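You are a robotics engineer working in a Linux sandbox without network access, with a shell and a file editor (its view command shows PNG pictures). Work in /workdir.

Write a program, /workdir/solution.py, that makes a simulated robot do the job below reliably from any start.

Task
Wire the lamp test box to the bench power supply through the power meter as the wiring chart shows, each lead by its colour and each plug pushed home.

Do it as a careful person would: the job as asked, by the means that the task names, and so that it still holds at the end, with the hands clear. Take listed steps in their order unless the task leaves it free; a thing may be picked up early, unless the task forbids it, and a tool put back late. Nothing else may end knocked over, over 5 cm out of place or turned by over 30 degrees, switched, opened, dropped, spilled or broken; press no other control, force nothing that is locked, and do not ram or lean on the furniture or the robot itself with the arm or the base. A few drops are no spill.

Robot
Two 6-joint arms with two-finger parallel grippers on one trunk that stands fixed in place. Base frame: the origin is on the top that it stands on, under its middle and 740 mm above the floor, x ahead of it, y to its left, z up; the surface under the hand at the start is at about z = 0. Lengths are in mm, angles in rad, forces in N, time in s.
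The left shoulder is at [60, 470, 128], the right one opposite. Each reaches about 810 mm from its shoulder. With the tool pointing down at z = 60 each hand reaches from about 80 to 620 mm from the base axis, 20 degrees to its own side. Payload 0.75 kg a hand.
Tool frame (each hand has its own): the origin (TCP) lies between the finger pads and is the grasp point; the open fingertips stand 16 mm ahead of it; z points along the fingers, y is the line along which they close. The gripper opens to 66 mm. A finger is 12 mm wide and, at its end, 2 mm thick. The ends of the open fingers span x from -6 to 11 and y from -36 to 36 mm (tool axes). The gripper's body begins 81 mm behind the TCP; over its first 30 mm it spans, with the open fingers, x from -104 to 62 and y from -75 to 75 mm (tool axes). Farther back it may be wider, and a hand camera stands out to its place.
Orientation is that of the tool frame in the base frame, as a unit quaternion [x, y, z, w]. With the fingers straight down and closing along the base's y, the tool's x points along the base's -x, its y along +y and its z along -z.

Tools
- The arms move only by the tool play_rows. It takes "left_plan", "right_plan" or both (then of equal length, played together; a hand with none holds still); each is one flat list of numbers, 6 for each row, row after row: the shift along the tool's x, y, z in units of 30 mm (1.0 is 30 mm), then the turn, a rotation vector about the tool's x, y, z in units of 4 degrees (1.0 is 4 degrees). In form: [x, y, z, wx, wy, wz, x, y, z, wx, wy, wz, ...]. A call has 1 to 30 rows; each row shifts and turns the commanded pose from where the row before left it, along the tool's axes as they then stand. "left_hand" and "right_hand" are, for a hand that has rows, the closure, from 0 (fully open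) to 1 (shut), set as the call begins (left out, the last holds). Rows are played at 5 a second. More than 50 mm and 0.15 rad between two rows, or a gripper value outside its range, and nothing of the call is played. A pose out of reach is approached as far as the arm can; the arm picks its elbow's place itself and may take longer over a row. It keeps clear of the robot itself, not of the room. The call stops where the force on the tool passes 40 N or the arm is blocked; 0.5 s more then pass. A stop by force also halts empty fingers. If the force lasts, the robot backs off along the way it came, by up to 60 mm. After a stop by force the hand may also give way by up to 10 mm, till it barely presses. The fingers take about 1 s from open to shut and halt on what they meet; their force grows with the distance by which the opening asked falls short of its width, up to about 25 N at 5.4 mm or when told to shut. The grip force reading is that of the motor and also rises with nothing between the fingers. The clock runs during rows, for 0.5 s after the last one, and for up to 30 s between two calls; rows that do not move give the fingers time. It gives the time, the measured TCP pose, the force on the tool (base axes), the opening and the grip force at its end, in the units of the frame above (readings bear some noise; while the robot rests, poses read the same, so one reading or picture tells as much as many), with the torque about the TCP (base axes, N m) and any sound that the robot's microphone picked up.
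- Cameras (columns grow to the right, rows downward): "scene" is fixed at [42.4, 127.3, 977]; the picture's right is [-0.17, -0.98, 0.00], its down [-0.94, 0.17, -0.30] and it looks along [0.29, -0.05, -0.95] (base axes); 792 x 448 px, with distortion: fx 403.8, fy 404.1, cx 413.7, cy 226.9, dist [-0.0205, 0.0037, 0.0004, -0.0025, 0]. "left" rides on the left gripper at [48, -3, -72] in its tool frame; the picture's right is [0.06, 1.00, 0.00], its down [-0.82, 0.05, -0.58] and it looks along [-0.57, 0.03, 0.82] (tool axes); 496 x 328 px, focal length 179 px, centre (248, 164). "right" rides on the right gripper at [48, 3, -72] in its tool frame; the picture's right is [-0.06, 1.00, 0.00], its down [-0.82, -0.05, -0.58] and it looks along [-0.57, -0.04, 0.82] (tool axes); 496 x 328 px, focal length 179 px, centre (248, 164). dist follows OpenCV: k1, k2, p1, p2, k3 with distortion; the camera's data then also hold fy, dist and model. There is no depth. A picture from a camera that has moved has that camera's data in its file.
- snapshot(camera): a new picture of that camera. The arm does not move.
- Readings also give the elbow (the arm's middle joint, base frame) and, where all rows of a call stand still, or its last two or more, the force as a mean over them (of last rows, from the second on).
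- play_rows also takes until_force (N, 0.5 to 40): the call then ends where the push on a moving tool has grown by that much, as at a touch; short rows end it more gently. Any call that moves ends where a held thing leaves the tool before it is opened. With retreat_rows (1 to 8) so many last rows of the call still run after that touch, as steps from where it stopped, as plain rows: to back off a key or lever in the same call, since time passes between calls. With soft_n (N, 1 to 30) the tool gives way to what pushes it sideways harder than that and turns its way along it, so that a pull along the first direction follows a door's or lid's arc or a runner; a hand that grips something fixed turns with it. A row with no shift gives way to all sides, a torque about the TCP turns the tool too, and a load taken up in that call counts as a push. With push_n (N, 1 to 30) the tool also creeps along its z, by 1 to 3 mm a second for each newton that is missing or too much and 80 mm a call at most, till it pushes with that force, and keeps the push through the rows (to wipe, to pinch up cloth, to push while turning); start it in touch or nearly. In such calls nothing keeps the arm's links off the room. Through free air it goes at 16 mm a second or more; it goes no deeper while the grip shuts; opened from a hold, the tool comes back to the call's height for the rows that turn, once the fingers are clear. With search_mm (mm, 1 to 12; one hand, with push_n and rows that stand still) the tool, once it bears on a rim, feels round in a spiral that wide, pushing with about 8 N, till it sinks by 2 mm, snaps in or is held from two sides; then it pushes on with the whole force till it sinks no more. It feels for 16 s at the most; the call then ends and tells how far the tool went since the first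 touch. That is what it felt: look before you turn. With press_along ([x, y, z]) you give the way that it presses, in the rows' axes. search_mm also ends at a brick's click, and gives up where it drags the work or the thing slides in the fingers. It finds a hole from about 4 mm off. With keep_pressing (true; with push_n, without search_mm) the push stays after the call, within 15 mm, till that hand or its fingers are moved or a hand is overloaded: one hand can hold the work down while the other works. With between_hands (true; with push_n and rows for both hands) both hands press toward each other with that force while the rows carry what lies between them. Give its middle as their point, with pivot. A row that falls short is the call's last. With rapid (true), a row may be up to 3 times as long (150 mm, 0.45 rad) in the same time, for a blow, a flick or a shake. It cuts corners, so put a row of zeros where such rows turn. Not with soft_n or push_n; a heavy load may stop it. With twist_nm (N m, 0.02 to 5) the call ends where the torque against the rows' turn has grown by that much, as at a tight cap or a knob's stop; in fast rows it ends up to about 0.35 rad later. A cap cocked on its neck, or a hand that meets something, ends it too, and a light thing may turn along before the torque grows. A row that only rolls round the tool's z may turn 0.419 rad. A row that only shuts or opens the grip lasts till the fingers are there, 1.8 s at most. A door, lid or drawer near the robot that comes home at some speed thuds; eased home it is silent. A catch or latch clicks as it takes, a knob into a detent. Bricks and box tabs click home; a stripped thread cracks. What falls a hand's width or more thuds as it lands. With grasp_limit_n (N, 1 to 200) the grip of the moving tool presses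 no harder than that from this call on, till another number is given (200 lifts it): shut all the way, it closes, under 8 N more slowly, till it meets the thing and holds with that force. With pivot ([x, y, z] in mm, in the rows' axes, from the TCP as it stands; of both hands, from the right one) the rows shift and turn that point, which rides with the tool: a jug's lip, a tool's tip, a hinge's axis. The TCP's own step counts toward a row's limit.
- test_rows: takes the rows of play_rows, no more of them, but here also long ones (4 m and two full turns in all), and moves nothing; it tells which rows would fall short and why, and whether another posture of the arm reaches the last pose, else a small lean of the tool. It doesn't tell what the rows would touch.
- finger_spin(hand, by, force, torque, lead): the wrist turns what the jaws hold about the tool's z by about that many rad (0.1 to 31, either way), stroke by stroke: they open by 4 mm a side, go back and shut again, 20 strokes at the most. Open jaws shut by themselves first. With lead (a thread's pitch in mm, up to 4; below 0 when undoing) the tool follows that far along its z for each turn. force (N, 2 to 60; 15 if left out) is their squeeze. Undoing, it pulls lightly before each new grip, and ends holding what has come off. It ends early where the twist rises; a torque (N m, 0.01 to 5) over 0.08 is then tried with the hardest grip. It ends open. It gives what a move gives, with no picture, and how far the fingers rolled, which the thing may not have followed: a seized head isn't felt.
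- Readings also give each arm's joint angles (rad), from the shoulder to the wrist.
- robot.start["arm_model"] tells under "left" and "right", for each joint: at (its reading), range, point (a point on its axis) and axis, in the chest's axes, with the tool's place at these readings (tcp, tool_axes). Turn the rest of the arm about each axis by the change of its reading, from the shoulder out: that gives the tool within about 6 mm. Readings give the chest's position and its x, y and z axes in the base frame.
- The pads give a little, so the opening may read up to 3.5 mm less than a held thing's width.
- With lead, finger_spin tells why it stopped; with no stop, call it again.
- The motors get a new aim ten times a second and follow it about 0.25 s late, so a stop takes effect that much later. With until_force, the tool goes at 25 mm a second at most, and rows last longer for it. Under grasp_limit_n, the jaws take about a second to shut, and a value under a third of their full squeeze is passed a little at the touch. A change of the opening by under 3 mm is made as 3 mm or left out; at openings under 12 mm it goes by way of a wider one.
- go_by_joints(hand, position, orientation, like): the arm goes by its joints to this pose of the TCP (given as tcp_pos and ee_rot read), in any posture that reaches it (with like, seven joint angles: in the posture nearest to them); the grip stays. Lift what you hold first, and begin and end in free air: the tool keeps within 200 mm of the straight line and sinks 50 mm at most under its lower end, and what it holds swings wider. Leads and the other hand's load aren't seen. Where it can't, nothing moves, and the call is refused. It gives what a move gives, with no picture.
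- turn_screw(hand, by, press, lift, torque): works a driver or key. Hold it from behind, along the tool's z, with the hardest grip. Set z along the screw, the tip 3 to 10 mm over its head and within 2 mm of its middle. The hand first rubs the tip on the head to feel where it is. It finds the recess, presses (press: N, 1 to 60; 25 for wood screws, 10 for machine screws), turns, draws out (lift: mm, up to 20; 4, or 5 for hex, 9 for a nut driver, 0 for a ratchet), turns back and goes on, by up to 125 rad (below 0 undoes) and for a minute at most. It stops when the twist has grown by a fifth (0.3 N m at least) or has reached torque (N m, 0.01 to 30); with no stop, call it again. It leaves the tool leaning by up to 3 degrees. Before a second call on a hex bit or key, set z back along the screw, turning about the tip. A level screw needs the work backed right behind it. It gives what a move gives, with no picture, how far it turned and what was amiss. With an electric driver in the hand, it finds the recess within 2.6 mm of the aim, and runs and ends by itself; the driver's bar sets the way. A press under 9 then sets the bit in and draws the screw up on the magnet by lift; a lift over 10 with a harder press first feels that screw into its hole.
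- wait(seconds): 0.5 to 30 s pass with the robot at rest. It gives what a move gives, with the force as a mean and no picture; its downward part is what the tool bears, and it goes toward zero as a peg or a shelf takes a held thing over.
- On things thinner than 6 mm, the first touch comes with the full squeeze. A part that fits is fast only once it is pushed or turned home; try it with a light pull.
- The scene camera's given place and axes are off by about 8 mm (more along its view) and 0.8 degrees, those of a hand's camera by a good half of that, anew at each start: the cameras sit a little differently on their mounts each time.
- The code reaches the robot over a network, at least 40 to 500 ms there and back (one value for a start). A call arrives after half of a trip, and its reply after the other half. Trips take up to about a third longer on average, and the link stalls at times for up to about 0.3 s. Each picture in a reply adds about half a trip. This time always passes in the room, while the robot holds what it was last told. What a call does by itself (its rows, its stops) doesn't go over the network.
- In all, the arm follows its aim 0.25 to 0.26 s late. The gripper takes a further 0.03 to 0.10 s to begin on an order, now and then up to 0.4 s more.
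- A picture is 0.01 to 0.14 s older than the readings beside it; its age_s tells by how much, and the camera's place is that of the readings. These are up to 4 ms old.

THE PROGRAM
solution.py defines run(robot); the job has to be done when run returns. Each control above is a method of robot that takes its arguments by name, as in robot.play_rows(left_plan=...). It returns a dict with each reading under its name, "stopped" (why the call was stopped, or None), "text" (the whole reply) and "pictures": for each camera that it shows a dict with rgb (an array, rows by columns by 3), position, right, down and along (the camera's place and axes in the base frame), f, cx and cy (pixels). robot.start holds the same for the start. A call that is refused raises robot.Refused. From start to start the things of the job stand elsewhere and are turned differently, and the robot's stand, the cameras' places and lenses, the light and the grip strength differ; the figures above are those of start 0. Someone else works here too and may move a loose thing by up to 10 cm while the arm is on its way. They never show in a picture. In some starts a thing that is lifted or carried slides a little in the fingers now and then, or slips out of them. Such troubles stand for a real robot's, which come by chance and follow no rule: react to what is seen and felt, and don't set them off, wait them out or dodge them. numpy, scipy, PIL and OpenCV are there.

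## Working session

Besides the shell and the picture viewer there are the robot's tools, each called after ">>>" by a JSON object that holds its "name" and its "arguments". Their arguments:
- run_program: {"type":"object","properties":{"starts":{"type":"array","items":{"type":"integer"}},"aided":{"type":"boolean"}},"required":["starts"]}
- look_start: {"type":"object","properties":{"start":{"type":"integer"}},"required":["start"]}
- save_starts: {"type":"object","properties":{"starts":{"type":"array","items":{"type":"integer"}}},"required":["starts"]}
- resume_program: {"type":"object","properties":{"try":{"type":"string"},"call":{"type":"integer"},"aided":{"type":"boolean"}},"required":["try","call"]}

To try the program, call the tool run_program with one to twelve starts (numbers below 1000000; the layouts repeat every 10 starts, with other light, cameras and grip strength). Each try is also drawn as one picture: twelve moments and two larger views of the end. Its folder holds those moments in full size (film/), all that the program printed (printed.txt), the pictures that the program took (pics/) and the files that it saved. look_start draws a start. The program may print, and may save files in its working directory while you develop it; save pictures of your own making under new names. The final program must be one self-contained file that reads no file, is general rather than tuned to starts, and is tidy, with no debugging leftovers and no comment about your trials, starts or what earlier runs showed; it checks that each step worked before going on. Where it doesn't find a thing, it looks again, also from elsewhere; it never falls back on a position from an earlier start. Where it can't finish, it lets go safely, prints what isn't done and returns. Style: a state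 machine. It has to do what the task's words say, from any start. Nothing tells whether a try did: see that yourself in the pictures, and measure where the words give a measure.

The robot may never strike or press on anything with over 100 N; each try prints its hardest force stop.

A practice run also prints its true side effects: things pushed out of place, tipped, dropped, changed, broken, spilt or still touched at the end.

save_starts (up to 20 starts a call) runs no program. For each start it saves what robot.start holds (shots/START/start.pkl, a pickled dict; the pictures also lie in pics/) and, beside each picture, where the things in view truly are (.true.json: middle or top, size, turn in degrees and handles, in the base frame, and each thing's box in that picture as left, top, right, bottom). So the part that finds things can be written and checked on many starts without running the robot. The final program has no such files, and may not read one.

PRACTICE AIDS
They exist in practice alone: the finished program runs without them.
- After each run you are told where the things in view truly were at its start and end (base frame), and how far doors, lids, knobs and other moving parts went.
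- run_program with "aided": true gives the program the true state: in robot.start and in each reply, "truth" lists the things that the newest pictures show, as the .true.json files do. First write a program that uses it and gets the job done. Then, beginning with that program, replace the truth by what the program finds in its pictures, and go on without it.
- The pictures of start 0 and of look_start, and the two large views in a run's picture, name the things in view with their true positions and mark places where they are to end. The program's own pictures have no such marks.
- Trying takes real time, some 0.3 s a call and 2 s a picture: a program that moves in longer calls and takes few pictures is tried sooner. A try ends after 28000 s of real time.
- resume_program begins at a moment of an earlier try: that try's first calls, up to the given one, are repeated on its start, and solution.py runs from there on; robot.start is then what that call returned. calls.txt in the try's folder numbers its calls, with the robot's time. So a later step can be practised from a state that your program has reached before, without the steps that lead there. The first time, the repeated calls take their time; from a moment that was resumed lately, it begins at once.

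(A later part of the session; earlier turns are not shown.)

```bash
cd /workdir && cat src/e_robot.py src/z_dev.py build.py
```

```text
# ------------------------------------------------------------------------------------ motion

class Trouble(Exception):
    """A step did not work out."""


class Body:
    """The two arms and what they hear: plays moves, and keeps them clear of the boxes."""

    def __init__(self, robot):
        self.robot = robot
        self.left, self.right = Arm('left', robot.start), Arm('right', robot.start)
        self.boxes = {}
        self.sounds = []

    def other(self, arm):
        return self.right if arm is self.left else self.left

    def seated(self):
        """The plugs that are home, by their terminals."""
        return {(box.name, index): box.plug(index) for box in self.boxes.values() for index in box.filled}

    def look(self, arm):
        reply = self.robot.snapshot(camera=arm.name)
        self.listen(reply)
        picture = reply['pictures'][arm.name]
        view = View(picture, arm, arm.joints.copy(), arm.opening)
        dump(view, picture)  #D
        return view

    def play(self, arm, aims, still=1, closure=None, **options):
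        """Play joint aims as rows. Gives why the robot stopped, or None."""
        steps, last = [], arm.aim
        for aim in aims:
            (start, start_axes), (end, end_axes) = arm.chain(last)[:2], arm.chain(aim)[:2]
            size = max(np.linalg.norm(end - start) / 42, np.linalg.norm(turn_between(start_axes, end_axes)) / 0.13)
            steps += list(np.linspace(last, aim, int(size) + 2)[1:])
            last = aim
        steps += [last] * still
        if closure is not None:
            arm.closure = options[arm.name + '_hand'] = closure
        for first in range(0, len(steps), 30):
            part = [arm.aim] + steps[first:first + 30]
            poses = [arm.chain(aim)[:2] for aim in part]
            rows = [np.r_[axes.T @ (goal - position) / 30, turn_between(axes, goal_axes) / (4 * DEG)]
                    for (position, axes), (goal, goal_axes) in zip(poses, poses[1:])]
            reply = self.robot.play_rows(**{arm.name + '_plan': np.concatenate(rows).tolist()}, **options)
            arm.aim = part[-1]
            self.take(reply)
            trace(arm, reply)  #D
            if reply['stopped']:
                reached = np.argmin([np.abs(aim - arm.lag - arm.joints).max() for aim in part])
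                arm.aim = arm.joints.copy() if 'now the measured' in reply['text'] else part[reached]
                arm.lag, arm.way = np.zeros(6), np.zeros(6)
                return reply['stopped']
        return None

    def take(self, reply):
        self.left.read(reply)
        self.right.read(reply)
        self.listen(reply)

    def listen(self, reply):
        self.sounds += [line for line in reply['text'].splitlines() if 'heard' in line]

    def heard(self, sound):
        return any(sound in line for line in self.sounds)

    def follow(self, arm, path, free=True, **options):
        """Move along joint angles, leading each joint by what its friction holds it back."""
        aims, last = [], arm.joints
        for joints in path:
            way = np.where(np.abs(joints - last) > 0.0011, np.sign(joints - last), arm.way)
            arm.lag, arm.way = arm.lag + (way - arm.way) * STICTION, way
            last = np.where(np.abs(joints - last) > 0.0011, joints, last)
            aims.append(joints + arm.lag)
        before = arm.joints  #D
        stopped = self.play(arm, aims, **options)
        log('           moved', ((path[-1] - before) * 1000).round().astype(int), 'miss', ((arm.joints - path[-1]) * 1000).round().astype(int), (arm.tool()[0] - arm.tool(path[-1])[0]).round(1), 'q', arm.joints.round(2))  #D
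        if free and not stopped:
            arm.lag = (arm.aim - arm.joints).clip(-0.04, 0.04)
        return stopped

    def go(self, arm, pose, step=12.0, **options):
        path = arm.line(arm.pose(), pose, step)
        if path is None:
            raise Trouble(f'the {arm.name} hand cannot reach its place')
        return self.follow(arm, path, **options)

    def rise(self, arm, height):
        """Lift the hand: straight up if the arm can, else from the shoulder."""
        if height > 2:
            pose = arm.pose()
            self.follow(arm, arm.line(pose, raised(pose, height), 12.0) or [arm.joints - [0, height / 400, 0, 0, 0, 0]])

    def settle(self, arm, pose, within):
        for _ in range(2):
            if np.linalg.norm(arm.tool()[0] - pose[:3]) < within:
                break
            self.go(arm, pose)

    def grip(self, arm, closure):
        return self.play(arm, [], still=2 + int(5 * abs(closure - arm.closure)), closure=closure)

    def lean_on(self, arm, joints, force, point, rows=1, **options):
        """Aim at joint angles with the lead that puts a force on a point."""
        aim = joints + arm.lag + arm.bracing(joints, force, point)
        return self.play(arm, np.linspace(arm.aim, aim, rows + 1)[1:], **options)

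    def relax(self, arm, rows=4):
        """Take the push off an arm without moving it."""
        self.play(arm, np.linspace(arm.aim, arm.joints + arm.lag / 2, rows + 1)[1:], still=0)

    def gap(self, arm, joints, opening=None, alone=False):
        """The least gap between the arm and the bench (which the fingertips may touch), the boxes,
        the seated plugs and, unless it is taken to be alone, the other arm."""
        balls, other = arm.balls(joints, arm.opening if opening is None else opening), self.other(arm)
        gaps = [(balls[6:, 2] - balls[6:, 3]).min() + 6]
        gaps += [(box_distance(balls[:, :3], box) - balls[:, 3]).min() for box in self.boxes.values()]
        gaps += [ball_gap(balls, plug.balls()) for plug in self.seated().values()]
        if not alone:
            gaps.append(ball_gap(balls, other.balls(other.joints, other.opening)) - 8)
        return min(gaps)

    def route(self, arm, goal, step, grip=None):
        """Joint angles of the shortest clear way to a pose: straight, or up, across and down."""
        start, goal_joints = arm.pose(), arm.joints_for(goal)
        if goal_joints is None:
            return None
        need = min(8.0, self.gap(arm, arm.joints) - 1, self.gap(arm, goal_joints) - 1)
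        lowest = min(start[2], goal[2], 70.0) - 2
        choices = []
        for height in (75, 105, 135, 170, 210):
            ends = [raised(pose, max(height - pose[2], 0)) for pose in (start, goal)]
            choices.append(ends)
            for back, tilt in ((40, 10), (90, 0)):
                middle = (ends[0] + ends[1]) / 2
                outward = heading_of(middle[:3] - arm.shoulder)
                heading = outward + (wrap(start[3] - outward) + wrap(goal[3] - outward)) / 2
                choices.append([ends[0], stance(middle[:3] - [back, 0, 0], heading, tilt * DEG), ends[1]])
        for vias in choices:
            corners = [start] + [via for via in vias if np.abs(via - start).max() > 1 and np.abs(via - goal).max() > 1] + [goal]
            legs = [arm.line(first, second, step) for first, second in zip(corners, corners[1:])]
            if any(leg is None for leg in legs):
                continue
            path = [joints for leg in legs for joints in leg]
            between = [(first + second) / 2 for first, second in zip(path, path[1:])]
            if all(self.passes(arm, joints, need, lowest, grip) for joints in path + between):
                return path
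        return None

    def passes(self, arm, joints, need, lowest, grip):
        position, axes = arm.tool(joints)
        if grip and min(box_distance(grip.plug(position, axes).tip, box) for box in self.boxes.values()) < 8:
            return False
        return position[2] > lowest and self.gap(arm, joints) > need

    def travel(self, arm, goal, grip=None, **options):
        path = self.route(arm, goal, 22.0 if grip else 36.0, grip)
        if path is None:
            raise Trouble(f'the {arm.name} hand finds no clear way')
        stopped = self.follow(arm, path, still=2, **options)
        if stopped:
            raise Trouble(f'the {arm.name} hand was stopped on its way: {stopped}')

    def park(self, arm):
        place = stance([270, 400 * arm.side, 215], -0.25 * arm.side, 0.0)
        if np.linalg.norm(arm.tool()[0] - place[:3]) > 25:
            self.travel(arm, place)



# ---- development only
import os, pickle, time, traceback, copy
np.set_printoptions(suppress=True, linewidth=220, legacy='1.25')
_dev = dict(calls=0, pics=0, log=None, t=0, truth=None, t0=time.time())
def log(*a):
    if _dev['log'] is None: _dev['log'] = open('log.txt', 'a', buffering=1)
    print(*a, file=_dev['log'])
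class Counted:
    def __init__(s, robot): s._r = robot; s.start = robot.start; s.Refused = robot.Refused
    def __getattr__(s, name):
        f = getattr(s._r, name)
        def call(**kw):
            _dev['calls'] += 1; r = f(**kw); _dev['t'] = r.get('t', _dev['t'])
            if name == 'snapshot': _dev['truth'] = r.get('truth')
            return r
        return call
def trace(arm, reply):
    skip = ('t:', 'chest') + tuple(h + k for h in ('left', 'right') for k in ('_tcp', '_ee', '_force', '_moment', '_width', '_gripper', '_joint', '_elbow', ' joints allow', '_mean'))
    extra = [l for l in reply['text'].split('\n') if l and not l.startswith(skip) and 'stops so far' not in l]
    log(f"      . {_dev['calls']} {arm.name[0]}", arm.tool()[0].round(1), 'lead', ((arm.aim - arm.joints) * 1000).round().astype(int), 'F', arm.force, 'w', arm.opening, *extra)
def dump(view, picture):
    _dev['pics'] += 1; view.n = _dev['pics']
    pickle.dump(dict(picture=picture, arm=copy.deepcopy(view.arm), joints=view.joints, opening=view.opening, truth=_dev['truth']), open(f'v{view.n:03d}.pkl', 'wb'))
    cv2.imwrite(f'v{view.n:03d}.png', picture['rgb'][:, :, ::-1])
    log(f"      * {_dev['calls']} v{view.n:03d} {view.arm.name}")
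def note(view, plug=None, socket=None):
    u = view.project(plug.middle + 8 * plug.axis); k = 4
    M = np.array([[k, 0, 160 - k * u[0]], [0, k, 240 - k * u[1]]])
    im = cv2.warpAffine((255 * (view.rgb[:, :, ::-1] / 255) ** .7).astype(np.uint8), M, (320, 480), flags=cv2.INTER_CUBIC)
    def draw(P, c):
        for p in P: cv2.circle(im, tuple(np.rint(((p - u) * k + [160, 240]) * 4).astype(int).tolist()), 3, c, -1, cv2.LINE_AA, 2)
    for cone in (PLUG_SHELL[0], PLUG_SHELL[1], PLUG_PIN):
        P = view.project(cone_points(plug, cone)); draw(P[cv2.convexHull(P.astype(np.float32), returnPoints=False).ravel()], (0, 255, 0))
    if socket:
        a = np.linspace(0, 6.283, 24)[:, None]
        draw(view.project(socket[0] + COLLAR_RADIUS * (np.cos(a) * level(socket[1] + np.pi / 2) + np.sin(a) * UP)), (255, 255, 0)); draw([view.project(socket[0])], (255, 255, 0))
    cv2.putText(im, f'v{view.n:03d}', (4, 470), 0, .6, (255, 0, 255), 1)
    cv2.imwrite(f'n{view.n:03d}.png', im)
def truth_gap(job):
    T = _dev['truth'] or []; arm = job.move.arm; p = job.grip.plug(*arm.tool())
    c = [t for t in T if t['name'] == job.colour + ' banana plug']
    if c:
        t = min(c, key=lambda t: np.linalg.norm(t['centre'] - p.middle))
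        log('   true plug', t['centre'], t['tilt'] - 90, 'mine', (p.middle + 2.5 * p.axis).round(1), round(np.arcsin(p.axis[2]) / DEG, 1), 'socket', job.socket.round(1))
def plugs_true(job, colour, arm, tag=''):
    job.body.look(arm); T = list(_dev['truth'] or [])
    log(tag, [(t['centre'], t['tilt']) for t in T if t['name'] == colour + ' banana plug'], [t['centre'] for t in T if t['name'] == colour + ' test lead'])
def show_grip(g): return (g.middle @ tool_axes(0, g.tilt).T).round(1), round(g.tilt / DEG, 1), round(g.swing / DEG, 1)
def mark(job, state):
    log(f"== {state.__name__} call {_dev['calls']} t {_dev['t']} real {time.time() - _dev['t0']:.0f}")
    robot, job.body.robot = job.body.robot, None
    try: pickle.dump(({k: v for k, v in job.__dict__.items() if k != 'survey'}, state.__name__, _dev['pics']), open(f"state{_dev['calls']:04d}_{state.__name__}.pkl", 'wb'))
    except Exception as e: log('no state saved', e)
    job.body.robot = robot
def dev_run(robot):
    import sys, types
    mod = sys.modules.setdefault(Job.__module__, types.ModuleType(Job.__module__))
    for c in (Arm, Body, Box, Plug, Grip, Move, View): setattr(mod, c.__name__, c)
    job = Job.__new__(Job) if RESUME else Job(robot)
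    if RESUME:
        d, name, _dev['pics'] = pickle.load(open('/workdir/runs/' + RESUME, 'rb')); job.__dict__.update(d); job.body.robot = robot
        _dev['calls'] = int(RESUME.split('state')[-1][:4]); job.survey = getattr(job, name)
    try: experiment(job) if 'experiment' in globals() else job.run()
    except Exception: log(traceback.format_exc()); print(traceback.format_exc()[-300:])
import sys,re,glob
final='final' in sys.argv
res=[a for a in sys.argv[1:] if a.endswith('.pkl')]
src=''.join(open(f).read() for f in sorted(glob.glob('/workdir/src/[a-y]_*.py')))
if final: src=''.join(l for l in src.splitlines(True) if not l.rstrip().endswith('#D'))
else: src+=open('/workdir/src/z_dev.py').read()+f'RESUME = {res[0].replace("runs/","") if res else None!r}\n'
if 'exp' in sys.argv: src+=open('/workdir/exp.py').read()
open('/workdir/solution.py','w').write(src); compile(src,'solution.py','exec'); print(len(src.splitlines()),'lines')
```

```bash
cd /workdir && sed -n 1,300p src/f_job.py
```

```text
# --------------------------------------------------------------------------------------- job

TERMINALS = [(name, index) for name, sockets in BOX_SOCKETS.items() for index in range(len(sockets))]
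OPEN, NARROW, SNUG, SHUT = 0.0, 0.65, 0.77, 1.0  # closures: to look, to straddle a plug, to touch down, to hold
LAMP_TOP, HOLD_FORCE = 88.0, 26.0
PIN_LENGTH = PLUG_TIP - PLUG_FRONT
SETBACKS_PER_LEAD, SETBACKS_IN_ALL = 6, 30

# Looks over the bench: x, y, z, then heading, tilt and lean in degrees.
SURVEY = {'left': [(330, 330, 190, 0, 0, 0), (310, 270, 120, 0, 25, 8), (290, 210, 125, -35, 22, 10),
                   (230, 240, 185, -30, 0, 0), (335, 160, 190, 0, 0, 0), (300, 120, 125, 35, 25, 0),
                   (300, 90, 115, 0, 35, 0), (230, 60, 180, 0, 0, -10), (303, 0, 115, 0, 28, -15)],
          'right': [(335, -130, 190, 0, 0, 0), (300, -140, 115, 0, 30, 0), (295, -100, 125, 35, 25, 0),
                    (230, -30, 180, 0, 0, 0), (290, -50, 125, -30, 25, 0), (300, 10, 115, 0, 28, 15),
                    (330, -40, 165, 10, 8, 15)]}


def in_degrees(pose):
    return np.array(pose, float) * [1, 1, 1, DEG, DEG, DEG]


@dataclass
class Move:
    """A plug to be taken by an arm for a socket. With a taker it is only laid down anew, for that arm."""
    arm: Arm
    plug: Plug
    tilt: float
    lean: float
    cost: float
    terminal: tuple = None
    taker: Arm = None

    def repeats(self, other):
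        alike = self.arm is other.arm and self.taker is other.taker
        return alike and np.linalg.norm(self.plug.middle - other.plug.middle) < 12


class Job:
    """The state machine. Each state is a method that gives the next state."""

    def __init__(self, robot):
        self.body = Body(robot)
        self.boxes = self.body.boxes
        self.wiring = {}  # terminal -> colour that the chart asks for
        self.loose = []  # (plug, clutter) of the plugs last seen on the bench
        self.colour = self.move = self.grip = None
        self.socket = self.doubt = self.lean = None  # the socket aimed at, its covariance, the hand's lean there
        self.misses = 0
        self.holding = self.laying = False
        self.failed = []  # the moves that went wrong
        self.setbacks = dict.fromkeys((None, *COLOURS), 0)

    def run(self):
        state = self.survey
        while state:
            mark(self, state)  #D
            try:
                state = state()
            except (Trouble, self.body.robot.Refused) as trouble:
                print(f'{state.__name__}: {trouble}')
                log('TROUBLE', state.__name__, trouble)  #D
                self.setbacks[self.colour] += 1
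                state = self.recover if sum(self.setbacks.values()) < SETBACKS_IN_ALL else None
        missing = self.open_terminals() if self.wiring else TERMINALS
        print(f'not done: no plug is home in {missing}' if missing else 'all eight plugs are home')

    # Finding out where things are

    def survey(self):
        body, views = self.body, []
        for arm in (body.right, body.left):
            body.park(body.other(arm))
            own = []
            for pose in SURVEY[arm.name]:
                body.travel(arm, in_degrees(pose))
                own.append(body.look(arm))
            arm.mount, error = fit_mount(own)
            log('mount', arm.name, arm.mount.round(1), round(error, 2))  #D
            arm.mount_known = True
            for view in own:
                view.place()
                view.paint()
            views += own
        seen = [(view, box) for view in views for box in find_boxes(view)]
        sockets = []
        for name in BOX_SIZE:
            own = [(view, box) for view, box in seen if box.name == name]
            if not own:
                raise Trouble(f'the {name} was not found')
            middle = min((box for _, box in own), key=lambda box: sum(np.linalg.norm(box.foot - b.foot) for _, b in own))
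            self.boxes[name] = middle
            sockets += [s for view, box in own if np.linalg.norm(box.foot - middle.foot) < 45 for s in socket_sightings(view, box)]
        arms = body.left, body.right
        error = calibrate(arms, self.boxes, sockets, [])
        log('calib1', len(sockets), round(error, 2))  #D
        sockets = [sighting for view in views for box in self.boxes.values() for sighting in socket_sightings(view, box)]
        found = [(view, plug) for view in views for colour in COLOURS for plug in self.plugs_in(view, colour)]
        marks = [[(view, view.project(plug.middle)) for view, plug in group] for group in group_plugs(found) if len(group) > 1]
        error = calibrate(arms, self.boxes, sockets, marks)
        log('calib2', len(sockets), [len(m) for m in marks], round(error, 2), *[(np.r_[a.offsets, a.mount_turn] / DEG).round(1) for a in arms], self.boxes)  #D
        self.loose = []
        for mark_ in group_plugs(found):
            view, plug = mark_[0]
            self.loose.append((plug, clutter(view, plug)))
        return self.read_chart

    def on_bench(self, points):
        clear = np.ones(points.shape[:-1], bool)
        for box in self.boxes.values():
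            width, depth, _ = BOX_SIZE[box.name]
            clear &= block_distance(points, box, (0, -width / 2, -50), (depth + 200, width / 2, 50)) > 1
        return clear

    def plugs_in(self, view, colour):
        """The loose plugs of a colour in a picture."""
        seated = [plug.middle for plug in self.body.seated().values() if plug.colour == colour]
        return [plug for plug in find_plugs(view, colour, self.on_bench)
                if all(np.linalg.norm(np.cross(unit(plug.middle - view.position), middle - view.position)) > 11 for middle in seated)]

    def read_chart(self):
        body, arm, meter = self.body, self.body.left, self.boxes['meter']
        orders = []
        for back, left, height, tilt in ((130, 0, 160, 35), (70, -15, 190, 35), (110, -25, 200, 40), (50, 10, 190, 25), (160, 20, 170, 40)):
            body.travel(arm, stance(meter.point(-back, left, height), meter.heading, tilt * DEG, -10 * DEG))
            order = chart_colours(body.look(arm), meter)
            if order and order in orders:
                self.wiring = dict(zip(TERMINALS, order))
                return self.next_lead
            orders.append(order)
        raise Trouble('the wiring chart could not be read')

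    def open_terminals(self, colour=None):
        return [(name, index) for (name, index), wanted in self.wiring.items()
                if index not in self.boxes[name].filled and colour in (None, wanted)]

    def next_lead(self):
        """Finish a lead that is begun; else take the one nearest to the boxes that lies free."""
        self.colour = self.move = self.socket = None
        if not self.wiring:
            return self.survey if self.setbacks[None] < 3 else self.clear_hands
        colours = [colour for colour in COLOURS if self.open_terminals(colour) and self.setbacks[colour] < SETBACKS_PER_LEAD]
        if not colours:
            return self.check_work if self.setbacks[None] < 5 else self.clear_hands

        def urgency(colour):
            own = [plug.middle[0] - 300 * mess for plug, mess in self.loose if plug.colour == colour]
            return -(self.setbacks[colour] // 4), len(self.open_terminals(colour)) == 1, np.mean(own) if own else 0.0

        self.colour = max(colours, key=urgency)
        return self.find_plugs

    def look_from(self, arm, place, heading, tilt):
        """A picture with open fingers from a place, the hand leaning as far as it must; None if out of reach."""
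        body = self.body
        body.park(body.other(arm))
        for lean in (0, 10, 20, 30):
            pose = stance(place, heading, tilt * DEG, -arm.side * lean * DEG)
            if arm.room(pose) > 0 and body.gap(arm, arm.joints_for(pose), 66) > 5:
                body.travel(arm, pose, closure=OPEN)
                return body.look(arm)
        return None

    def find_box(self, box, arm):
        """Look at a box's sockets, from farther and farther off till they are found, and note its place."""
        for back, left, height in ((85, 0, 128), (130, 0, 150), (130, 60, 150), (130, -60, 150), (190, 0, 160), (60, 0, 170)):
            view = self.look_from(arm, box.point(-back, left, height), box.heading, 25)
            if view is None:
                continue
            others = [replace(found, filled=box.filled) for found in find_boxes(view, self.body.seated()) if found.name == box.name]
            found = next(filter(None, (fit_box(view, guess) for guess in [box] + others)), None)
            if found:
                box.foot, box.heading = found.foot, found.heading
                return
        raise Trouble(f'the {box.name} was not found')

    def find_plugs(self):
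        """Look over the bench, first where the lead is expected, till its loose plugs are seen."""
        body, colour = self.body, self.colour
        wanted = len(self.open_terminals(colour))
        spots = [plug.middle for plug, _ in self.loose if plug.colour == colour]
        name, index = self.open_terminals(colour)[0]
        expected = np.mean(spots, 0) if spots else self.boxes[name].socket(index) - [100, 0, 0]
        places = [np.array([x, y, 0.0]) for x in (345, 235) for y in range(-260, 481, 120)]
        places.sort(key=lambda place: np.linalg.norm((place - expected) * [1.5, 1, 0]))
        found = []
        for place in [expected.clip([190, -260, 0], [350, 480, 0])] + places:
            arm = body.left if place[1] > (-10 if body.right.tool()[0][1] < -300 else 50) else body.right
            view = self.look_from(arm, [place[0], place[1], 150], 0, 0)
            if view is None:
                continue
            found += [(view, plug) for plug in self.plugs_in(view, colour)]
            groups = group_plugs(found)
            log('found', colour, [(g[0][1].middle.round(), round(heading_of(g[0][1].axis) / DEG), round(g[0][1].match, 2), round(clutter(*g[0]), 2)) for g in groups])  #D
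            if len(groups) >= wanted:
                break
        if not found:
            raise Trouble(f'no loose {colour} plug was found')
        self.loose = [pair for pair in self.loose if pair[0].colour != colour]
        self.loose += [(group[0][1], clutter(*group[0])) for group in groups]
        return self.choose_move

    # Planning

    def grasp_stance(self, plug, tilt, lean):
        """The pose in which the fingertips stand on the bench on either side of a plug's body."""
        heading = heading_of(plug.axis)
        axes = tool_axes(heading, tilt, lean)
        depth = (tool_axes(0, tilt) @ FINGERTIP)[2]
        above = -depth - PLUG_RADIUS + (0.5 + 7 * abs(np.sin(lean))) / np.cos(lean)
        return stance(plug.middle - GRIP_BACK * plug.axis + above * np.cross(axes[:, 1], -plug.axis), heading, tilt, lean)

    def best_grasp(self, arm, plug, tilts):
        """The least awkward way for an arm to take a plug, or None."""
        moves = []
        for tilt in tilts:
            for lean in np.arange(-36, 37, 4) * DEG:
                pose = self.grasp_stance(plug, tilt, lean)
                room = min(arm.room(pose), arm.room(raised(pose, 55)))
                if room < 0.02:
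                    continue
                gap = min(self.body.gap(arm, arm.joints_for(raised(pose, up)), 26, alone=True) for up in (0, 20, 40))
                if gap > 2:
                    cost = (lean / (12 * DEG)) ** 2 + max(9 - gap, 0) ** 2 / 10 + 20 * max(0.15 - room, 0) + abs(tilt - GRIP_TILT) / (10 * DEG)
                    moves.append(Move(arm, plug, tilt, lean, cost))
        return min(moves, key=lambda move: move.cost, default=None)

    def plugging(self, arm, terminal, grip):
        """How awkward it is for an arm to plug a socket, and the best lean of the hand for it."""
        box = self.boxes[terminal[0]]
        socket, inward = box.socket(terminal[1]), level(box.heading)
        if box.name == 'lamp' and arm is self.body.left:
            return np.inf, 0.0
        lever = abs(np.cross(socket - arm.shoulder, inward)[2])
        choices = [(np.inf, 0.0)]
        for lean in np.arange(-30, 36, 5) * DEG:
            home, start = (grip.stance_for(socket + depth * inward, box.heading, lean) for depth in (17, -32))
            room = min(arm.room(home), arm.room(raised(start, 25)))
            if room > 0.03:
                gap = self.body.gap(arm, arm.joints_for(home), 20, alone=True)
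                wanted = 30 * DEG if box.name == 'lamp' else 0
                choices.append((4 * abs(lean - wanted) + 30 * max(0.25 - room, 0) + 0.8 * max(4 - gap, 0), lean))
        cost, lean = min(choices)
        return cost + max(lever - 440, 0) / 20, lean

    def choose_move(self):
        terminals = self.open_terminals(self.colour)
        plugs = [(plug, mess) for plug, mess in self.loose if plug.colour == self.colour]
        arms = self.body.left, self.body.right
        moves = []
        for terminal in terminals:
            efforts = [self.plugging(arm, terminal, Grip.usual(self.colour))[0] for arm in arms]
            for plug, mess in plugs:
                drawback = 25 * mess
                if len(terminals) == 2:
                    # The other plug stays clear of the boxes if the lead's bend lies on this socket's
                    # side, and the lead stays untwisted if its left plug goes to the left socket.
                    side = 1 if terminal == terminals[0] else -1
                    on_left = sum(np.sign(np.cross(plug.axis, plug.middle - other.middle)[2]) for other, _ in plugs)
                    drawback += 12 * side * plug.axis[1] + 4 * (on_left * side < 0)
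                for arm, effort in zip(arms, efforts):
                    direct = self.best_grasp(arm, plug, [GRIP_TILT])
                    handing = self.best_grasp(arm, plug, np.array([-10, 0, 12, 24, 36]) * DEG)
                    if direct:
                        moves.append(replace(direct, cost=direct.cost + drawback + effort, terminal=terminal))
                    if handing:
                        moves.append(replace(handing, cost=handing.cost + drawback + min(efforts) + 6, terminal=terminal,
                                             taker=arms[np.argmin(efforts)]))
        moves = [move for move in moves if np.isfinite(move.cost)]
        if not moves:
            raise Trouble(f'no {self.colour} plug can be reached')
        self.move = move = min(moves, key=lambda move: move.cost + 4 * sum(move.repeats(other) for other in self.failed))
        log('move', self.colour, move.arm.name, move.terminal, 'for ' + move.taker.name if move.taker else '', move.plug.middle.round(), 'tilt', round(move.tilt / DEG), 'lean', round(move.lean / DEG), 'cost', round(move.cost, 1))  #D
        return self.pick if move.taker else self.check_box

    def check_box(self):
        """The box may have been moved since it was last seen."""
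        box = self.boxes[self.move.terminal[0]]
        before = box.foot
        self.find_box(box, self.move.arm)
        return self.pick if np.linalg.norm(box.foot - before) < 15 else self.find_plugs

    # Taking a plug

    def pick(self):
        body, move = self.body, self.move
        arm, plug = move.arm, move.plug
        body.park(body.other(arm))
        body.travel(arm, raised(self.grasp_stance(plug, move.tilt, move.lean), 55), closure=NARROW)
        for height in (24, 4):
            view = body.look(arm)
            near = [seen for seen in self.plugs_in(view, self.colour)
                    if np.linalg.norm(seen.middle - plug.middle) < 16 and seen.axis @ plug.axis > 0.9]
            if not near:
                raise Trouble(f'the {self.colour} plug is not where it was seen')
            plug = near[0]
            log('plug', plug.middle.round(1), round(heading_of(plug.axis) / DEG, 1), round(plug.match, 2), 'clutter', round(clutter(view, plug), 2))  #D
            note(view, plug)  #D
            pose = self.grasp_stance(plug, move.tilt, move.lean)
            if body.go(arm, raised(pose, height), until_force=18) or arm.tool()[0][2] > pose[2] + height + 6:
```

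```bash
cd /workdir && sed -n 300,600p src/f_job.py
```

```text
            if body.go(arm, raised(pose, height), until_force=18) or arm.tool()[0][2] > pose[2] + height + 6:
                raise Trouble('something lies in the way of the fingers')
            body.settle(arm, raised(pose, height), 3.0 if height < 10 else 6.0)
        hooked = pin_covered(view, plug)
        body.go(arm, raised(pose, 6 * abs(np.sin(move.lean)) - 1.5), step=2.5, free=False)
        body.relax(arm, 1)
        body.grip(arm, SNUG)
        body.lean_on(arm, arm.joints_for(raised(pose, -2.0)), -2 * UP, pose[:3], 2)
        log('touch err', (arm.tool()[0] - pose[:3]).round(1))  #D
        if body.grip(arm, SHUT):
            body.grip(arm, SHUT)
        position, axes = arm.tool()
        frame = tool_axes(0, move.tilt)
        middle = (axes.T @ (plug.middle - position)) @ frame.T
        log('in hand', middle.round(1), 'w', arm.opening)  #D
        middle = [middle[0], 0, (middle[2] + (plug.middle - pose[:3]) @ tool_axes(*pose[3:]) @ frame[2]) / 2]
        self.grip = Grip(self.colour, middle @ frame, move.tilt)
        self.loose = [pair for pair in self.loose if pair[0] is not move.plug]
        if not 8.5 < arm.opening < 13:
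            raise Trouble(f'the fingers did not close on the {self.colour} plug alone')
        if hooked:
            backed = pose + np.r_[8 * UP - 32 * plug.axis, 0, 0, 0]
            dipped = backed + [0, 0, 55, 0, -20 * DEG, 0]
            if all(arm.room(via) > 0 and body.gap(arm, arm.joints_for(via)) > 2 for via in (backed, dipped)):
                log('NOTE backs out')  #D
                body.go(arm, backed, step=8)
                body.go(arm, dipped, step=10)
        if arm.tool()[0][2] < 50:
            body.go(arm, raised(pose, 55), step=8)
        view = body.look(arm)
        self.grip, match = fit_grip(view, self.grip, np.array([1.5, 0.5, 0.6, 3, 1.5]))
        log('grip', show_grip(self.grip), round(match, 2))  #D
        note(view, self.grip.plug(*arm.tool()))  #D
        if arm.opening < 8.5:
            raise Trouble(f'the {self.colour} plug is not in the fingers')
        return self.lay_down if move.taker else self.carry

    def lay_down(self):
        """Lay the plug where the arm that has to plug it in can take it well."""
        body, move, grip = self.body, self.move, self.grip
        arm, socket, seated = move.arm, self.boxes[move.terminal[0]].socket(move.terminal[1]), body.seated().values()
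        self.laying = True
        anchors = [plug.middle - 25 * plug.axis for plug in seated if plug.colour == self.colour]
        crowd = [plug.middle for plug, _ in self.loose] + [plug.middle - back * plug.axis for plug in seated for back in (60, 120)]
        choices = []
        for x in range(200, 321, 30):
            for y in socket[1] + np.arange(-120, 121, 30):
                for heading in np.arange(-90, 91, 15) * DEG:
                    plug = Plug(self.colour, np.array([x, y, PLUG_RADIUS]), level(heading))
                    if any(np.linalg.norm(plug.middle - 25 * plug.axis - anchor) > 190 for anchor in anchors):
                        continue
                    pose = grip.stance_for(plug.tip, heading, 0.0)
                    taking = self.grasp_stance(plug, GRIP_TILT, 0.0)
                    room = min(arm.room(pose), arm.room(raised(pose, 55)), move.taker.room(taking), move.taker.room(raised(taking, 55)))
                    if room > 0.06 and min(body.gap(arm, arm.joints_for(pose), 26, alone=True),
                                           body.gap(move.taker, move.taker.joints_for(taking), 26, alone=True)) > 9:
                        cost = abs(wrap(heading - heading_of(move.plug.axis))) + np.linalg.norm(plug.middle - move.plug.middle) / 150
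                        cost += sum(max(60 - np.linalg.norm((plug.middle - spot)[:2]), 0) for spot in crowd) / 15
                        choices.append((cost - 6 * min(room, 0.25), pose, plug))
        if not choices:
            raise Trouble('there is no place to lay the plug down')
        _, pose, plug = min(choices, key=lambda choice: choice[0])
        log('lay', plug.middle, round(heading_of(plug.axis) / DEG))  #D
        body.travel(arm, raised(pose, 45), grip)
        body.go(arm, raised(pose, 1), step=8, free=False)
        body.grip(arm, NARROW)
        self.grip, self.laying = None, False
        body.go(arm, raised(pose, 60))
        self.loose.append((plug, 0.0))
        return self.find_plugs

    # Plugging it in

    def carry(self):
        body, arm, (name, index) = self.body, self.move.arm, self.move.terminal
        self.socket, self.misses = self.boxes[name].socket(index), 0
        self.lean = self.plugging(arm, (name, index), self.grip)[1]
        log('lean', round(self.lean / DEG))  #D
        body.travel(arm, raised(self.socket_stance(36), 35), self.grip)
        body.go(arm, self.socket_stance(32), step=7)
        self.doubt = 9.0 * np.eye(3)
        self.sight_socket(wide=True)
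        return self.hold_lamp if name == 'lamp' else self.line_up

    def socket_stance(self, gap):
        """The pose that holds the pin's tip this far in front of the socket. The last stretch slopes
        like the camera's line of sight, so that a wrong guess of the panel's distance does no harm."""
        heading = self.boxes[self.move.terminal[0]].heading
        above = np.interp(gap, (-9, -2, 5), (0, -0.6, 1.5))
        return self.grip.stance_for(self.socket - gap * level(heading) + above * UP, heading, self.lean)

    def tip_error(self):
        """The gap between the pin's tip and the panel, and how far the tip is off the socket's axis."""
        heading = self.boxes[self.move.terminal[0]].heading
        error = (self.socket - self.grip.plug(*self.move.arm.tool()).tip) @ rot_z(heading)
        return error[0], np.linalg.norm(error[1:])

    def sight_socket(self, wide=False):
        """Take a picture, and from it the plug's place in the fingers and the socket's place."""
        arm, (name, index) = self.move.arm, self.move.terminal
        box, collar = self.boxes[name], BOX_SOCKETS[name][index][1]
        inward = level(box.heading)
        view = self.body.look(arm)
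        if wide:
            steps = np.arange(-16, 16.1, 1.0)
            grid = self.socket + steps[:, None, None] * np.cross(UP, inward) + steps[:, None] * UP
            scores = np.nan_to_num(collar_score(view, grid, box.heading, collar))
            scores = cv2.GaussianBlur(scores.astype(np.float32), (0, 0), 1)
            log('wide', round(float(scores.max()), 2), (grid[np.unravel_index(scores.argmax(), scores.shape)] - self.socket).round())  #D
            if scores.max() < 0.5:
                raise Trouble(f'the socket of the {name} is not where it was seen')
            self.socket = grid[np.unravel_index(scores.argmax(), scores.shape)]

        def on_panel(pixels):
            rays = view.rays(pixels)
            return view.position + rays * ((self.socket - view.position) @ inward / np.maximum(rays @ inward, 1e-3))[:, None]

        def on_collar(pixels):
            return np.linalg.norm(on_panel(pixels) - self.socket, axis=1) < COLLAR_RADIUS + 1.5

        match = 0.0
        if self.tip_error()[0] > 18:
            self.grip, match = fit_grip(view, self.grip, np.array([1.0, 0.3, 0.3, 4, 1.0]), on_collar)
        if arm.opening < 8.5:
            raise Trouble(f'the {self.colour} plug is no longer held well')
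        centre, quality = fit_collar(view, self.socket, box.heading, covered_by(view, self.grip.plug(*arm.tool())))
        sight = unit(centre - view.position)
        noise = 0.06 * np.eye(3) + 4.0 * np.outer(sight, sight)
        self.doubt = self.doubt + 0.25 * np.eye(3)
        log('collar', ((centre - self.socket) @ rot_z(box.heading)).round(1), 'q', round(quality, 1), 'grip', show_grip(self.grip), round(match, 2))  #D
        if quality > 2.2 and np.linalg.norm(centre - self.socket) < 12:
            gain = self.doubt @ np.linalg.inv(self.doubt + noise)
            self.socket, self.doubt = self.socket + gain @ (centre - self.socket), self.doubt - gain @ self.doubt
        log('   tip error', ((self.socket - self.grip.plug(*arm.tool()).tip) @ rot_z(box.heading)).round(1))  #D
        note(view, self.grip.plug(*arm.tool()), (self.socket, box.heading))  #D
        truth_gap(self)  #D

    def holds(self):
        """Poses of the free hand with its fingertips on the lamp box's top, beside the lens, the best first.
        The nearer they are to the line of the push, the less the box can turn about them."""
        body, lamp, worker = self.body, self.boxes['lamp'], self.move.arm
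        arm, line = body.other(worker), BOX_SOCKETS['lamp'][self.move.terminal[1]][0]
        busy = np.vstack([worker.balls(worker.joints_for(self.socket_stance(gap)), 24) for gap in (32, 8, -17)])
        others = [box for box in self.boxes.values() if box is not lamp]
        choices = []
        for inward, left in itertools.product((20, 34, 120), range(line, 46, 12)):
            spot = lamp.point(inward, left, LAMP_TOP)
            for angles in itertools.product(range(-105, -14, 15), (15, 25, 35, 43, 50, 57), (-30, -15, 0, 15)):
                angles = np.array(angles) * DEG
                pose = stance(spot - tool_axes(*angles) @ FINGERTIP, *angles)
                room = min(arm.room(pose), arm.room(raised(pose, 25)))
                if room > 0.03:
                    balls = np.vstack([arm.balls(arm.joints_for(raised(pose, up)), 0)[10:] for up in (0, 25)])
                    gap = min(ball_gap(balls, busy), *[(box_distance(balls[:, :3], box) - balls[:, 3]).min() + 12 for box in others])
                    if gap > 12:
                        cost = (left - line) + max(30 - gap, 0) + 150 * max(0.2 - room, 0) + 10 * (angles[1] + abs(angles[2]))
                        choices.append((cost, pose, spot))
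        return sorted(choices, key=lambda choice: choice[0])

    def hold_lamp(self):
        """Press the light lamp box onto the bench with the free hand's fingertips."""
        body, arm = self.body, self.body.other(self.move.arm)
        for score, pose, spot in self.holds()[:20]:
            if body.route(arm, raised(pose, 25), 36.0):
                break
        else:
            raise Trouble('the free hand cannot reach the lamp box')
        log('hold', round(score), (pose / [1, 1, 1, DEG, DEG, DEG]).round())  #D
        body.travel(arm, raised(pose, 25), closure=SHUT)
        body.go(arm, raised(pose, 8))
        body.settle(arm, raised(pose, 8), 2.5)
        self.holding = True
        body.go(arm, raised(pose, -3), step=3.0, free=False)
        force = -HOLD_FORCE * (UP + 0.3 * level(self.boxes['lamp'].heading))
        body.lean_on(arm, arm.aim - arm.lag, force, spot, 6, still=2)
        log('holding', (arm.tool()[0] - pose[:3]).round(1), arm.force)  #D
        return self.line_up

    def let_lamp_go(self):
        body, arm = self.body, self.body.left
        if self.holding:
            self.holding = False
            body.relax(arm)
            body.rise(arm, 35)
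            body.park(arm)

    def line_up(self):
        """Bring the tip to the socket in ever shorter steps, all forward, so that no joint turns back."""
        body, arm = self.body, self.move.arm
        for gap in (20, 11, 6, 3):
            body.go(arm, self.socket_stance(gap), step=4.0)
            self.sight_socket()
        return self.enter

    def press(self, force, depth):
        """Push the pin along the socket's axis, toward a depth."""
        arm, inward = self.move.arm, level(self.boxes[self.move.terminal[0]].heading)
        joints = arm.joints_for(self.socket_stance(-depth))
        self.body.lean_on(arm, joints, force * inward, self.socket + depth * inward, 5, still=2)

    def enter(self):
        """Slip the pin in as far as it goes freely. If it stops on the panel, that tells where the panel is."""
        body, arm = self.body, self.move.arm
        body.sounds.clear()
        body.follow(arm, [arm.joints_for(self.socket_stance(gap)) for gap in (0.5, -2, -4.5)], free=False)
        first = self.tip_error()[0]  #D
        self.press(8, 10)
        gap = self.tip_error()[0]
        log('entered', f'{first:.1f}>{gap:.1f}', round(self.tip_error()[1], 1))  #D
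        if gap < -6:
            return self.push_home
        body.relax(arm)
        if _dev['truth']: self.sight_socket()  #D
        sight = self.socket - arm.camera(arm.joints)[0]
        self.socket = self.socket - np.clip(gap, -2.5, 4) * sight / (sight @ level(self.boxes[self.move.terminal[0]].heading))
        self.misses += 1
        if self.misses > 2:
            raise Trouble('the pin does not find the hole')
        body.go(arm, self.socket_stance(32), step=6.0)
        self.sight_socket(wide=True)
        return self.line_up

    def push_home(self):
        name, index = self.move.terminal
        for force in (16, 21, 26, 31):
            self.press(force, PIN_LENGTH)
            log('pushed', force, np.round(self.tip_error(), 1), self.body.sounds)  #D
            if self.body.heard('snap'):
                self.boxes[name].filled[index] = self.colour
                return self.release
            if self.tip_error()[0] < -PIN_LENGTH - 8:
                break
        raise Trouble('the plug does not go home')

    def release(self):
        body, arm = self.body, self.move.arm
        body.relax(arm)
        self.grip = None
        body.grip(arm, 0.7)
        pose = arm.pose()
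        pose[:3] -= 40 * arm.tool()[1][:, 2]
        body.go(arm, pose, step=8)
        self.let_lamp_go()
        return self.next_lead

    # Setbacks and the end

    def recover(self):
        """Back away from what went wrong, and lay down the plug if it is still in the hand."""
        body, move = self.body, self.move
        if move:
            arm = move.arm
            self.failed.append(move)
            body.relax(arm)
            if self.grip and 8 < arm.opening < 14 and not self.laying:
                self.laying = True
                if self.socket is not None and self.tip_error()[0] < 25:
                    body.go(arm, self.socket_stance(32), step=6.0)
                self.let_lamp_go()
                self.move = replace(move, taker=move.taker or arm)
                return self.lay_down
            self.grip, self.laying = None, False
            body.grip(arm, NARROW)
            self.let_lamp_go()
        for arm in (body.left, body.right):
            body.rise(arm, 90 - arm.tool()[0][2])
        return self.next_lead

    def check_work(self):
        body = self.body
        for box in self.boxes.values():
            arm = body.right if box.name == 'lamp' else body.left
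            self.look_from(arm, box.point(-85, 0, 128), box.heading, 25)
            self.look_from(arm, box.point(-45, 0, 155), box.heading, 0)
        return self.clear_hands

    def clear_hands(self):
        for arm in (self.body.left, self.body.right):
            self.body.park(arm)
        return None


def run(robot):
    robot = Counted(robot)  #D
    return dev_run(robot)  #D
    Job(robot).run()
```

```bash
cd /workdir && ls runs | tail -15; ls runs/021_start10 | grep -v -E '^(v|n)[0-9]' | head -80 | tr '\n' ' '; cat mont.py sm.py; ls shots/0 shots/0/pics
```

```text
020_start2
020_start3
020_start4
020_start5
020_start9
021_start10
021_start11
021_start13
021_start14
021_start15
021_start16
021_start17
021_start18
021_start19
021_start22
calls.txt film film.png log.txt pics printed.txt solution.py state0000_survey.pkl state0034_read_chart.pkl state0038_find_plugs.pkl state0038_next_lead.pkl state0040_check_box.pkl state0040_choose_move.pkl state0042_pick.pkl state0054_carry.pkl state0057_line_up.pkl state0065_enter.pkl state0067_push_home.pkl state0069_release.pkl state0072_find_plugs.pkl state0072_next_lead.pkl state0074_check_box.pkl state0074_choose_move.pkl state0076_pick.pkl state0088_carry.pkl state0091_line_up.pkl state0099_enter.pkl state0101_push_home.pkl state0103_release.pkl state0106_find_plugs.pkl state0106_next_lead.pkl state0108_check_box.pkl state0108_choose_move.pkl state0111_pick.pkl state0123_carry.pkl state0126_hold_lamp.pkl state0130_line_up.pkl state0138_enter.pkl state0140_push_home.pkl state0141_release.pkl state0147_find_plugs.pkl state0147_next_lead.pkl state0150_check_box.pkl state0150_choose_move.pkl state0154_pick.pkl state0166_carry.pkl state0169_line_up.pkl state0177_enter.pkl state0179_push_home.pkl state0181_release.pkl state0184_find_plugs.pkl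 state0184_next_lead.pkl state0186_check_box.pkl state0186_choose_move.pkl state0188_pick.pkl state0200_carry.pkl state0203_line_up.pkl state0211_enter.pkl state0213_push_home.pkl state0214_release.pkl state0217_find_plugs.pkl state0217_next_lead.pkl state0219_check_box.pkl state0219_choose_move.pkl state0229_pick.pkl state0241_carry.pkl state0244_line_up.pkl state0252_enter.pkl state0254_push_home.pkl state0257_release.pkl state0260_find_plugs.pkl state0260_next_lead.pkl state0262_check_box.pkl state0262_choose_move.pkl state0265_pick.pkl state0278_carry.pkl state0281_hold_lamp.pkl state0287_line_up.pkl state0295_enter.pkl state0297_push_home.pkl import sys, glob, cv2, numpy as np
# mont.py cols scale files...
cols=int(sys.argv[1]); sc=float(sys.argv[2]); fs=sys.argv[3:]
ims=[]
for f in fs:
    im=cv2.imread(f)
    if im.shape[:2]!=(328,496): im=cv2.resize(im,(496,328))
    im=cv2.resize(im,None,fx=sc,fy=sc,interpolation=cv2.INTER_CUBIC if sc>1 else cv2.INTER_AREA)
    cv2.putText(im,f.split('/')[-1][:-4],(3,im.shape[0]-6),0,0.45,(0,255,255),1)
    ims.append(im)
while len(ims)%cols: ims.append(ims[0]*0)
cv2.imwrite('/workdir/tmp/a.png',np.vstack([np.hstack(ims[i:i+cols]) for i in range(0,len(ims),cols)]))
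import sys,glob,re
short=lambda s:re.sub(r' +',' ',s).replace('[ ','[').replace(' ]',']').replace('. ',' ').replace('.]',']')
only='-t' in sys.argv
for r in [a for a in sys.argv[1:] if a[0]!='-']:
  for d in sorted(glob.glob(f'/workdir/runs/{r}*')):
    print('#####',d[14:]); L=open(d+'/log.txt').read().splitlines(); last=''; out=''; bad=False; v=''
    def flush():
        if out and (bad or not only): print(out)
    for l in L:
        if l.startswith('== '): call=l.split()[3]
        if l.startswith('      * '): v=l.split()[2]
        if l.startswith('   tip error'): last=short(l[13:])
        if l.startswith('move '):
            flush(); bad=False; w=short(l[5:]).replace('tilt 24 ','').replace(' 6]',']').replace("('",'').replace("', ",'').replace(')','').replace('left','L').replace('right','R')
            out=f'@{call} {v} '+re.sub(r' cost.*','',w)
        elif l.startswith('entered'):
            g=float(l.split()[1].split('>')[-1]); out+=f' E{g:.0f}' if g<-6 else f' MISS{last}{l.split()[1]}'; bad|=g>=-6
        elif l.startswith('pushed'): out+=' P'+l.split()[1] if 'snap' in l else ''; 
        elif l.startswith('TROUBLE'): out+=' T:'+v+' '+re.sub(r'\b(the|plug|is|was) ','',l[8:])[:38]; bad=True
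        elif l.startswith(('lay','NOTE')): out+=' '+short(re.sub(r'\.\d+','',l)).replace('NOTE ','')
        elif 'stopped' in l or 'heard: pop' in l or 'thud' in l or 'ended' in l:
            t=l[l.index(' w ')+8:] if ' w ' in l else l
            out+=' {'+l.split()[1]+':'+re.sub(r'\(.*?\)|stopped in row|the ','',t)[:40].strip()+'}'; bad=True
        elif l.startswith(('Traceback','  File')) or 'Error' in l: out+='\n'+l; bad=True
    flush()
shots/0:
pics
start.pkl

shots/0/pics:
000_left.json
000_left.png
000_left.true.json
000_right.json
000_right.png
000_right.true.json
000_scene.json
000_scene.png
000_scene.true.json
```

```bash
cd /workdir && python - <<'E'
import cv2,numpy as np
ims=[]
for s in range(10):
    im=cv2.imread(f'shots/{s}/pics/000_scene.png')
    c=im[100:330,250:600]
    c=cv2.resize(c,None,fx=1.6,fy=1.6,interpolation=cv2.INTER_CUBIC)
    cv2.putText(c,str(s),(5,20),0,.7,(0,255,255),2); ims.append(c)
ims+= [ims[0]*0]*2
cv2.imwrite('tmp/a.png',np.vstack([np.hstack(ims[i:i+3]) for i in range(0,12,3)]))
E
cat shots/3/pics/000_scene.true.json | head -c 2500
```

```text
{"time_s": 0.0, "things": [{"name": "red test lead", "centre": [332.0, 402.0, 3.0], "corners": [[302.0, 329.0, 6.0], [342.0, 324.0, 6.0], [356.0, 459.0, 2.0], [326.0, 464.0, 2.0]], "top_z": 6.0, "box": [317, 182, 352, 218]}, {"name": "red banana plug", "centre": [299.0, 304.0, 6.0], "size": [12.0, 12.0, 54.0], "yaw": -8.0, "tilt": 90, "foot_top_z": [0.0, 12.0], "box": [333, 217, 343, 233]}, {"name": "red banana plug", "centre": [339.0, 299.0, 6.0], "size": [12.0, 12.0, 54.0], "yaw": 174.0, "tilt": 90, "foot_top_z": [0.0, 12.0], "box": [351, 213, 361, 228]}, {"name": "black test lead", "centre": [263.0, 289.0, 3.0], "corners": [[237.0, 214.0, 6.0], [277.0, 211.0, 6.0], [280.0, 348.0, 2.0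], [249.0, 350.0, 2.0]], "top_z": 6.0, "box": [307, 218, 349, 258]}, {"name": "black banana plug", "centre": [235.0, 189.0, 6.0], "size": [12.0, 12.0, 54.0], "yaw": -14.0, "tilt": 90, "foot_top_z": [0.0, 12.0], "box": [329, 258, 341, 276]}, {"name": "black banana plug", "centre": [275.0, 186.0, 6.0], "size": [12.0, 12.0, 54.0], "yaw": -7.0, "tilt": 90, "foot_top_z": [0.0, 12.0], "box": [347, 252, 360, 269]}, {"name": "yellow test lead", "centre": [278.0, -22.0, 3.0], "corners": [[240.0, -74.0, 2.0], [270.0, -84.0, 2.0], [326.0, 40.0, 6.0], [289.0, 56.0, 6.0]], "top_z": 6.0, "box": [392, 296, 429, 361]}, {"name": "yellow banana plug", "centre": [299.0, 79.0, 6.0], "size": [12.0, 12.0, 54.0], "yaw": -24.0, "tilt": 90, "foot_top_z": [0.0, 12.0], "box": [388, 280, 395, 299]}, {"name": "yellow banana plug", "centre": [336.0, 63.0, 6.0], "size": [12.0, 12.0, 54.0], "yaw": -24.0, "tilt": 90, "foot_top_z": [0.0, 12.0], "box": [409, 277, 416, 298]}, {"name": "blue test lead", "centre": [334.0, 104.0, 7.0], "corners": [[310.0, 179.0, 6.0], [317.0, 50.0, 13.0], [356.0, 51.0, 5.0], [350.0, 179.0, 6.0]], "top_z": 14.0, "box": [371, 250, 426, 293]}, {"name": "blue banana plug", "centre": [310.0, 204.0, 6.0], "size": [12.0, 12.0, 54.0], "yaw": -1.0, "tilt": 90, "foot_top_z": [0.0, 12.0], "box": [358, 242, 372, 258]}, {"name": "blue banana plug", "centre": [350.0, 204.0, 6.0], "size": [12.0, 12.0, 54.0], "yaw": 0.0, "tilt": 90, "foot_top_z": [0.0, 12.0], "box": [376, 235, 390, 251]}, {"name": "blue workshop t-shirt", "centre": [328.0, -443.0, 44.0], "corners": [[243.0, -342.0, 2.0], [265.0, -518.0, 61.0], [418.0, -514.0, 3.0], [393.0, -295.0, 7.0]], "top_z": 144.0, "own_corners": [[422.0, -434.0, 4.0], [318.0, -462.0, 2.0], [409.0, -314.0, 12.0], [397.0, -502.0, 1.0]], "lies_open": 0.12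, "n
```

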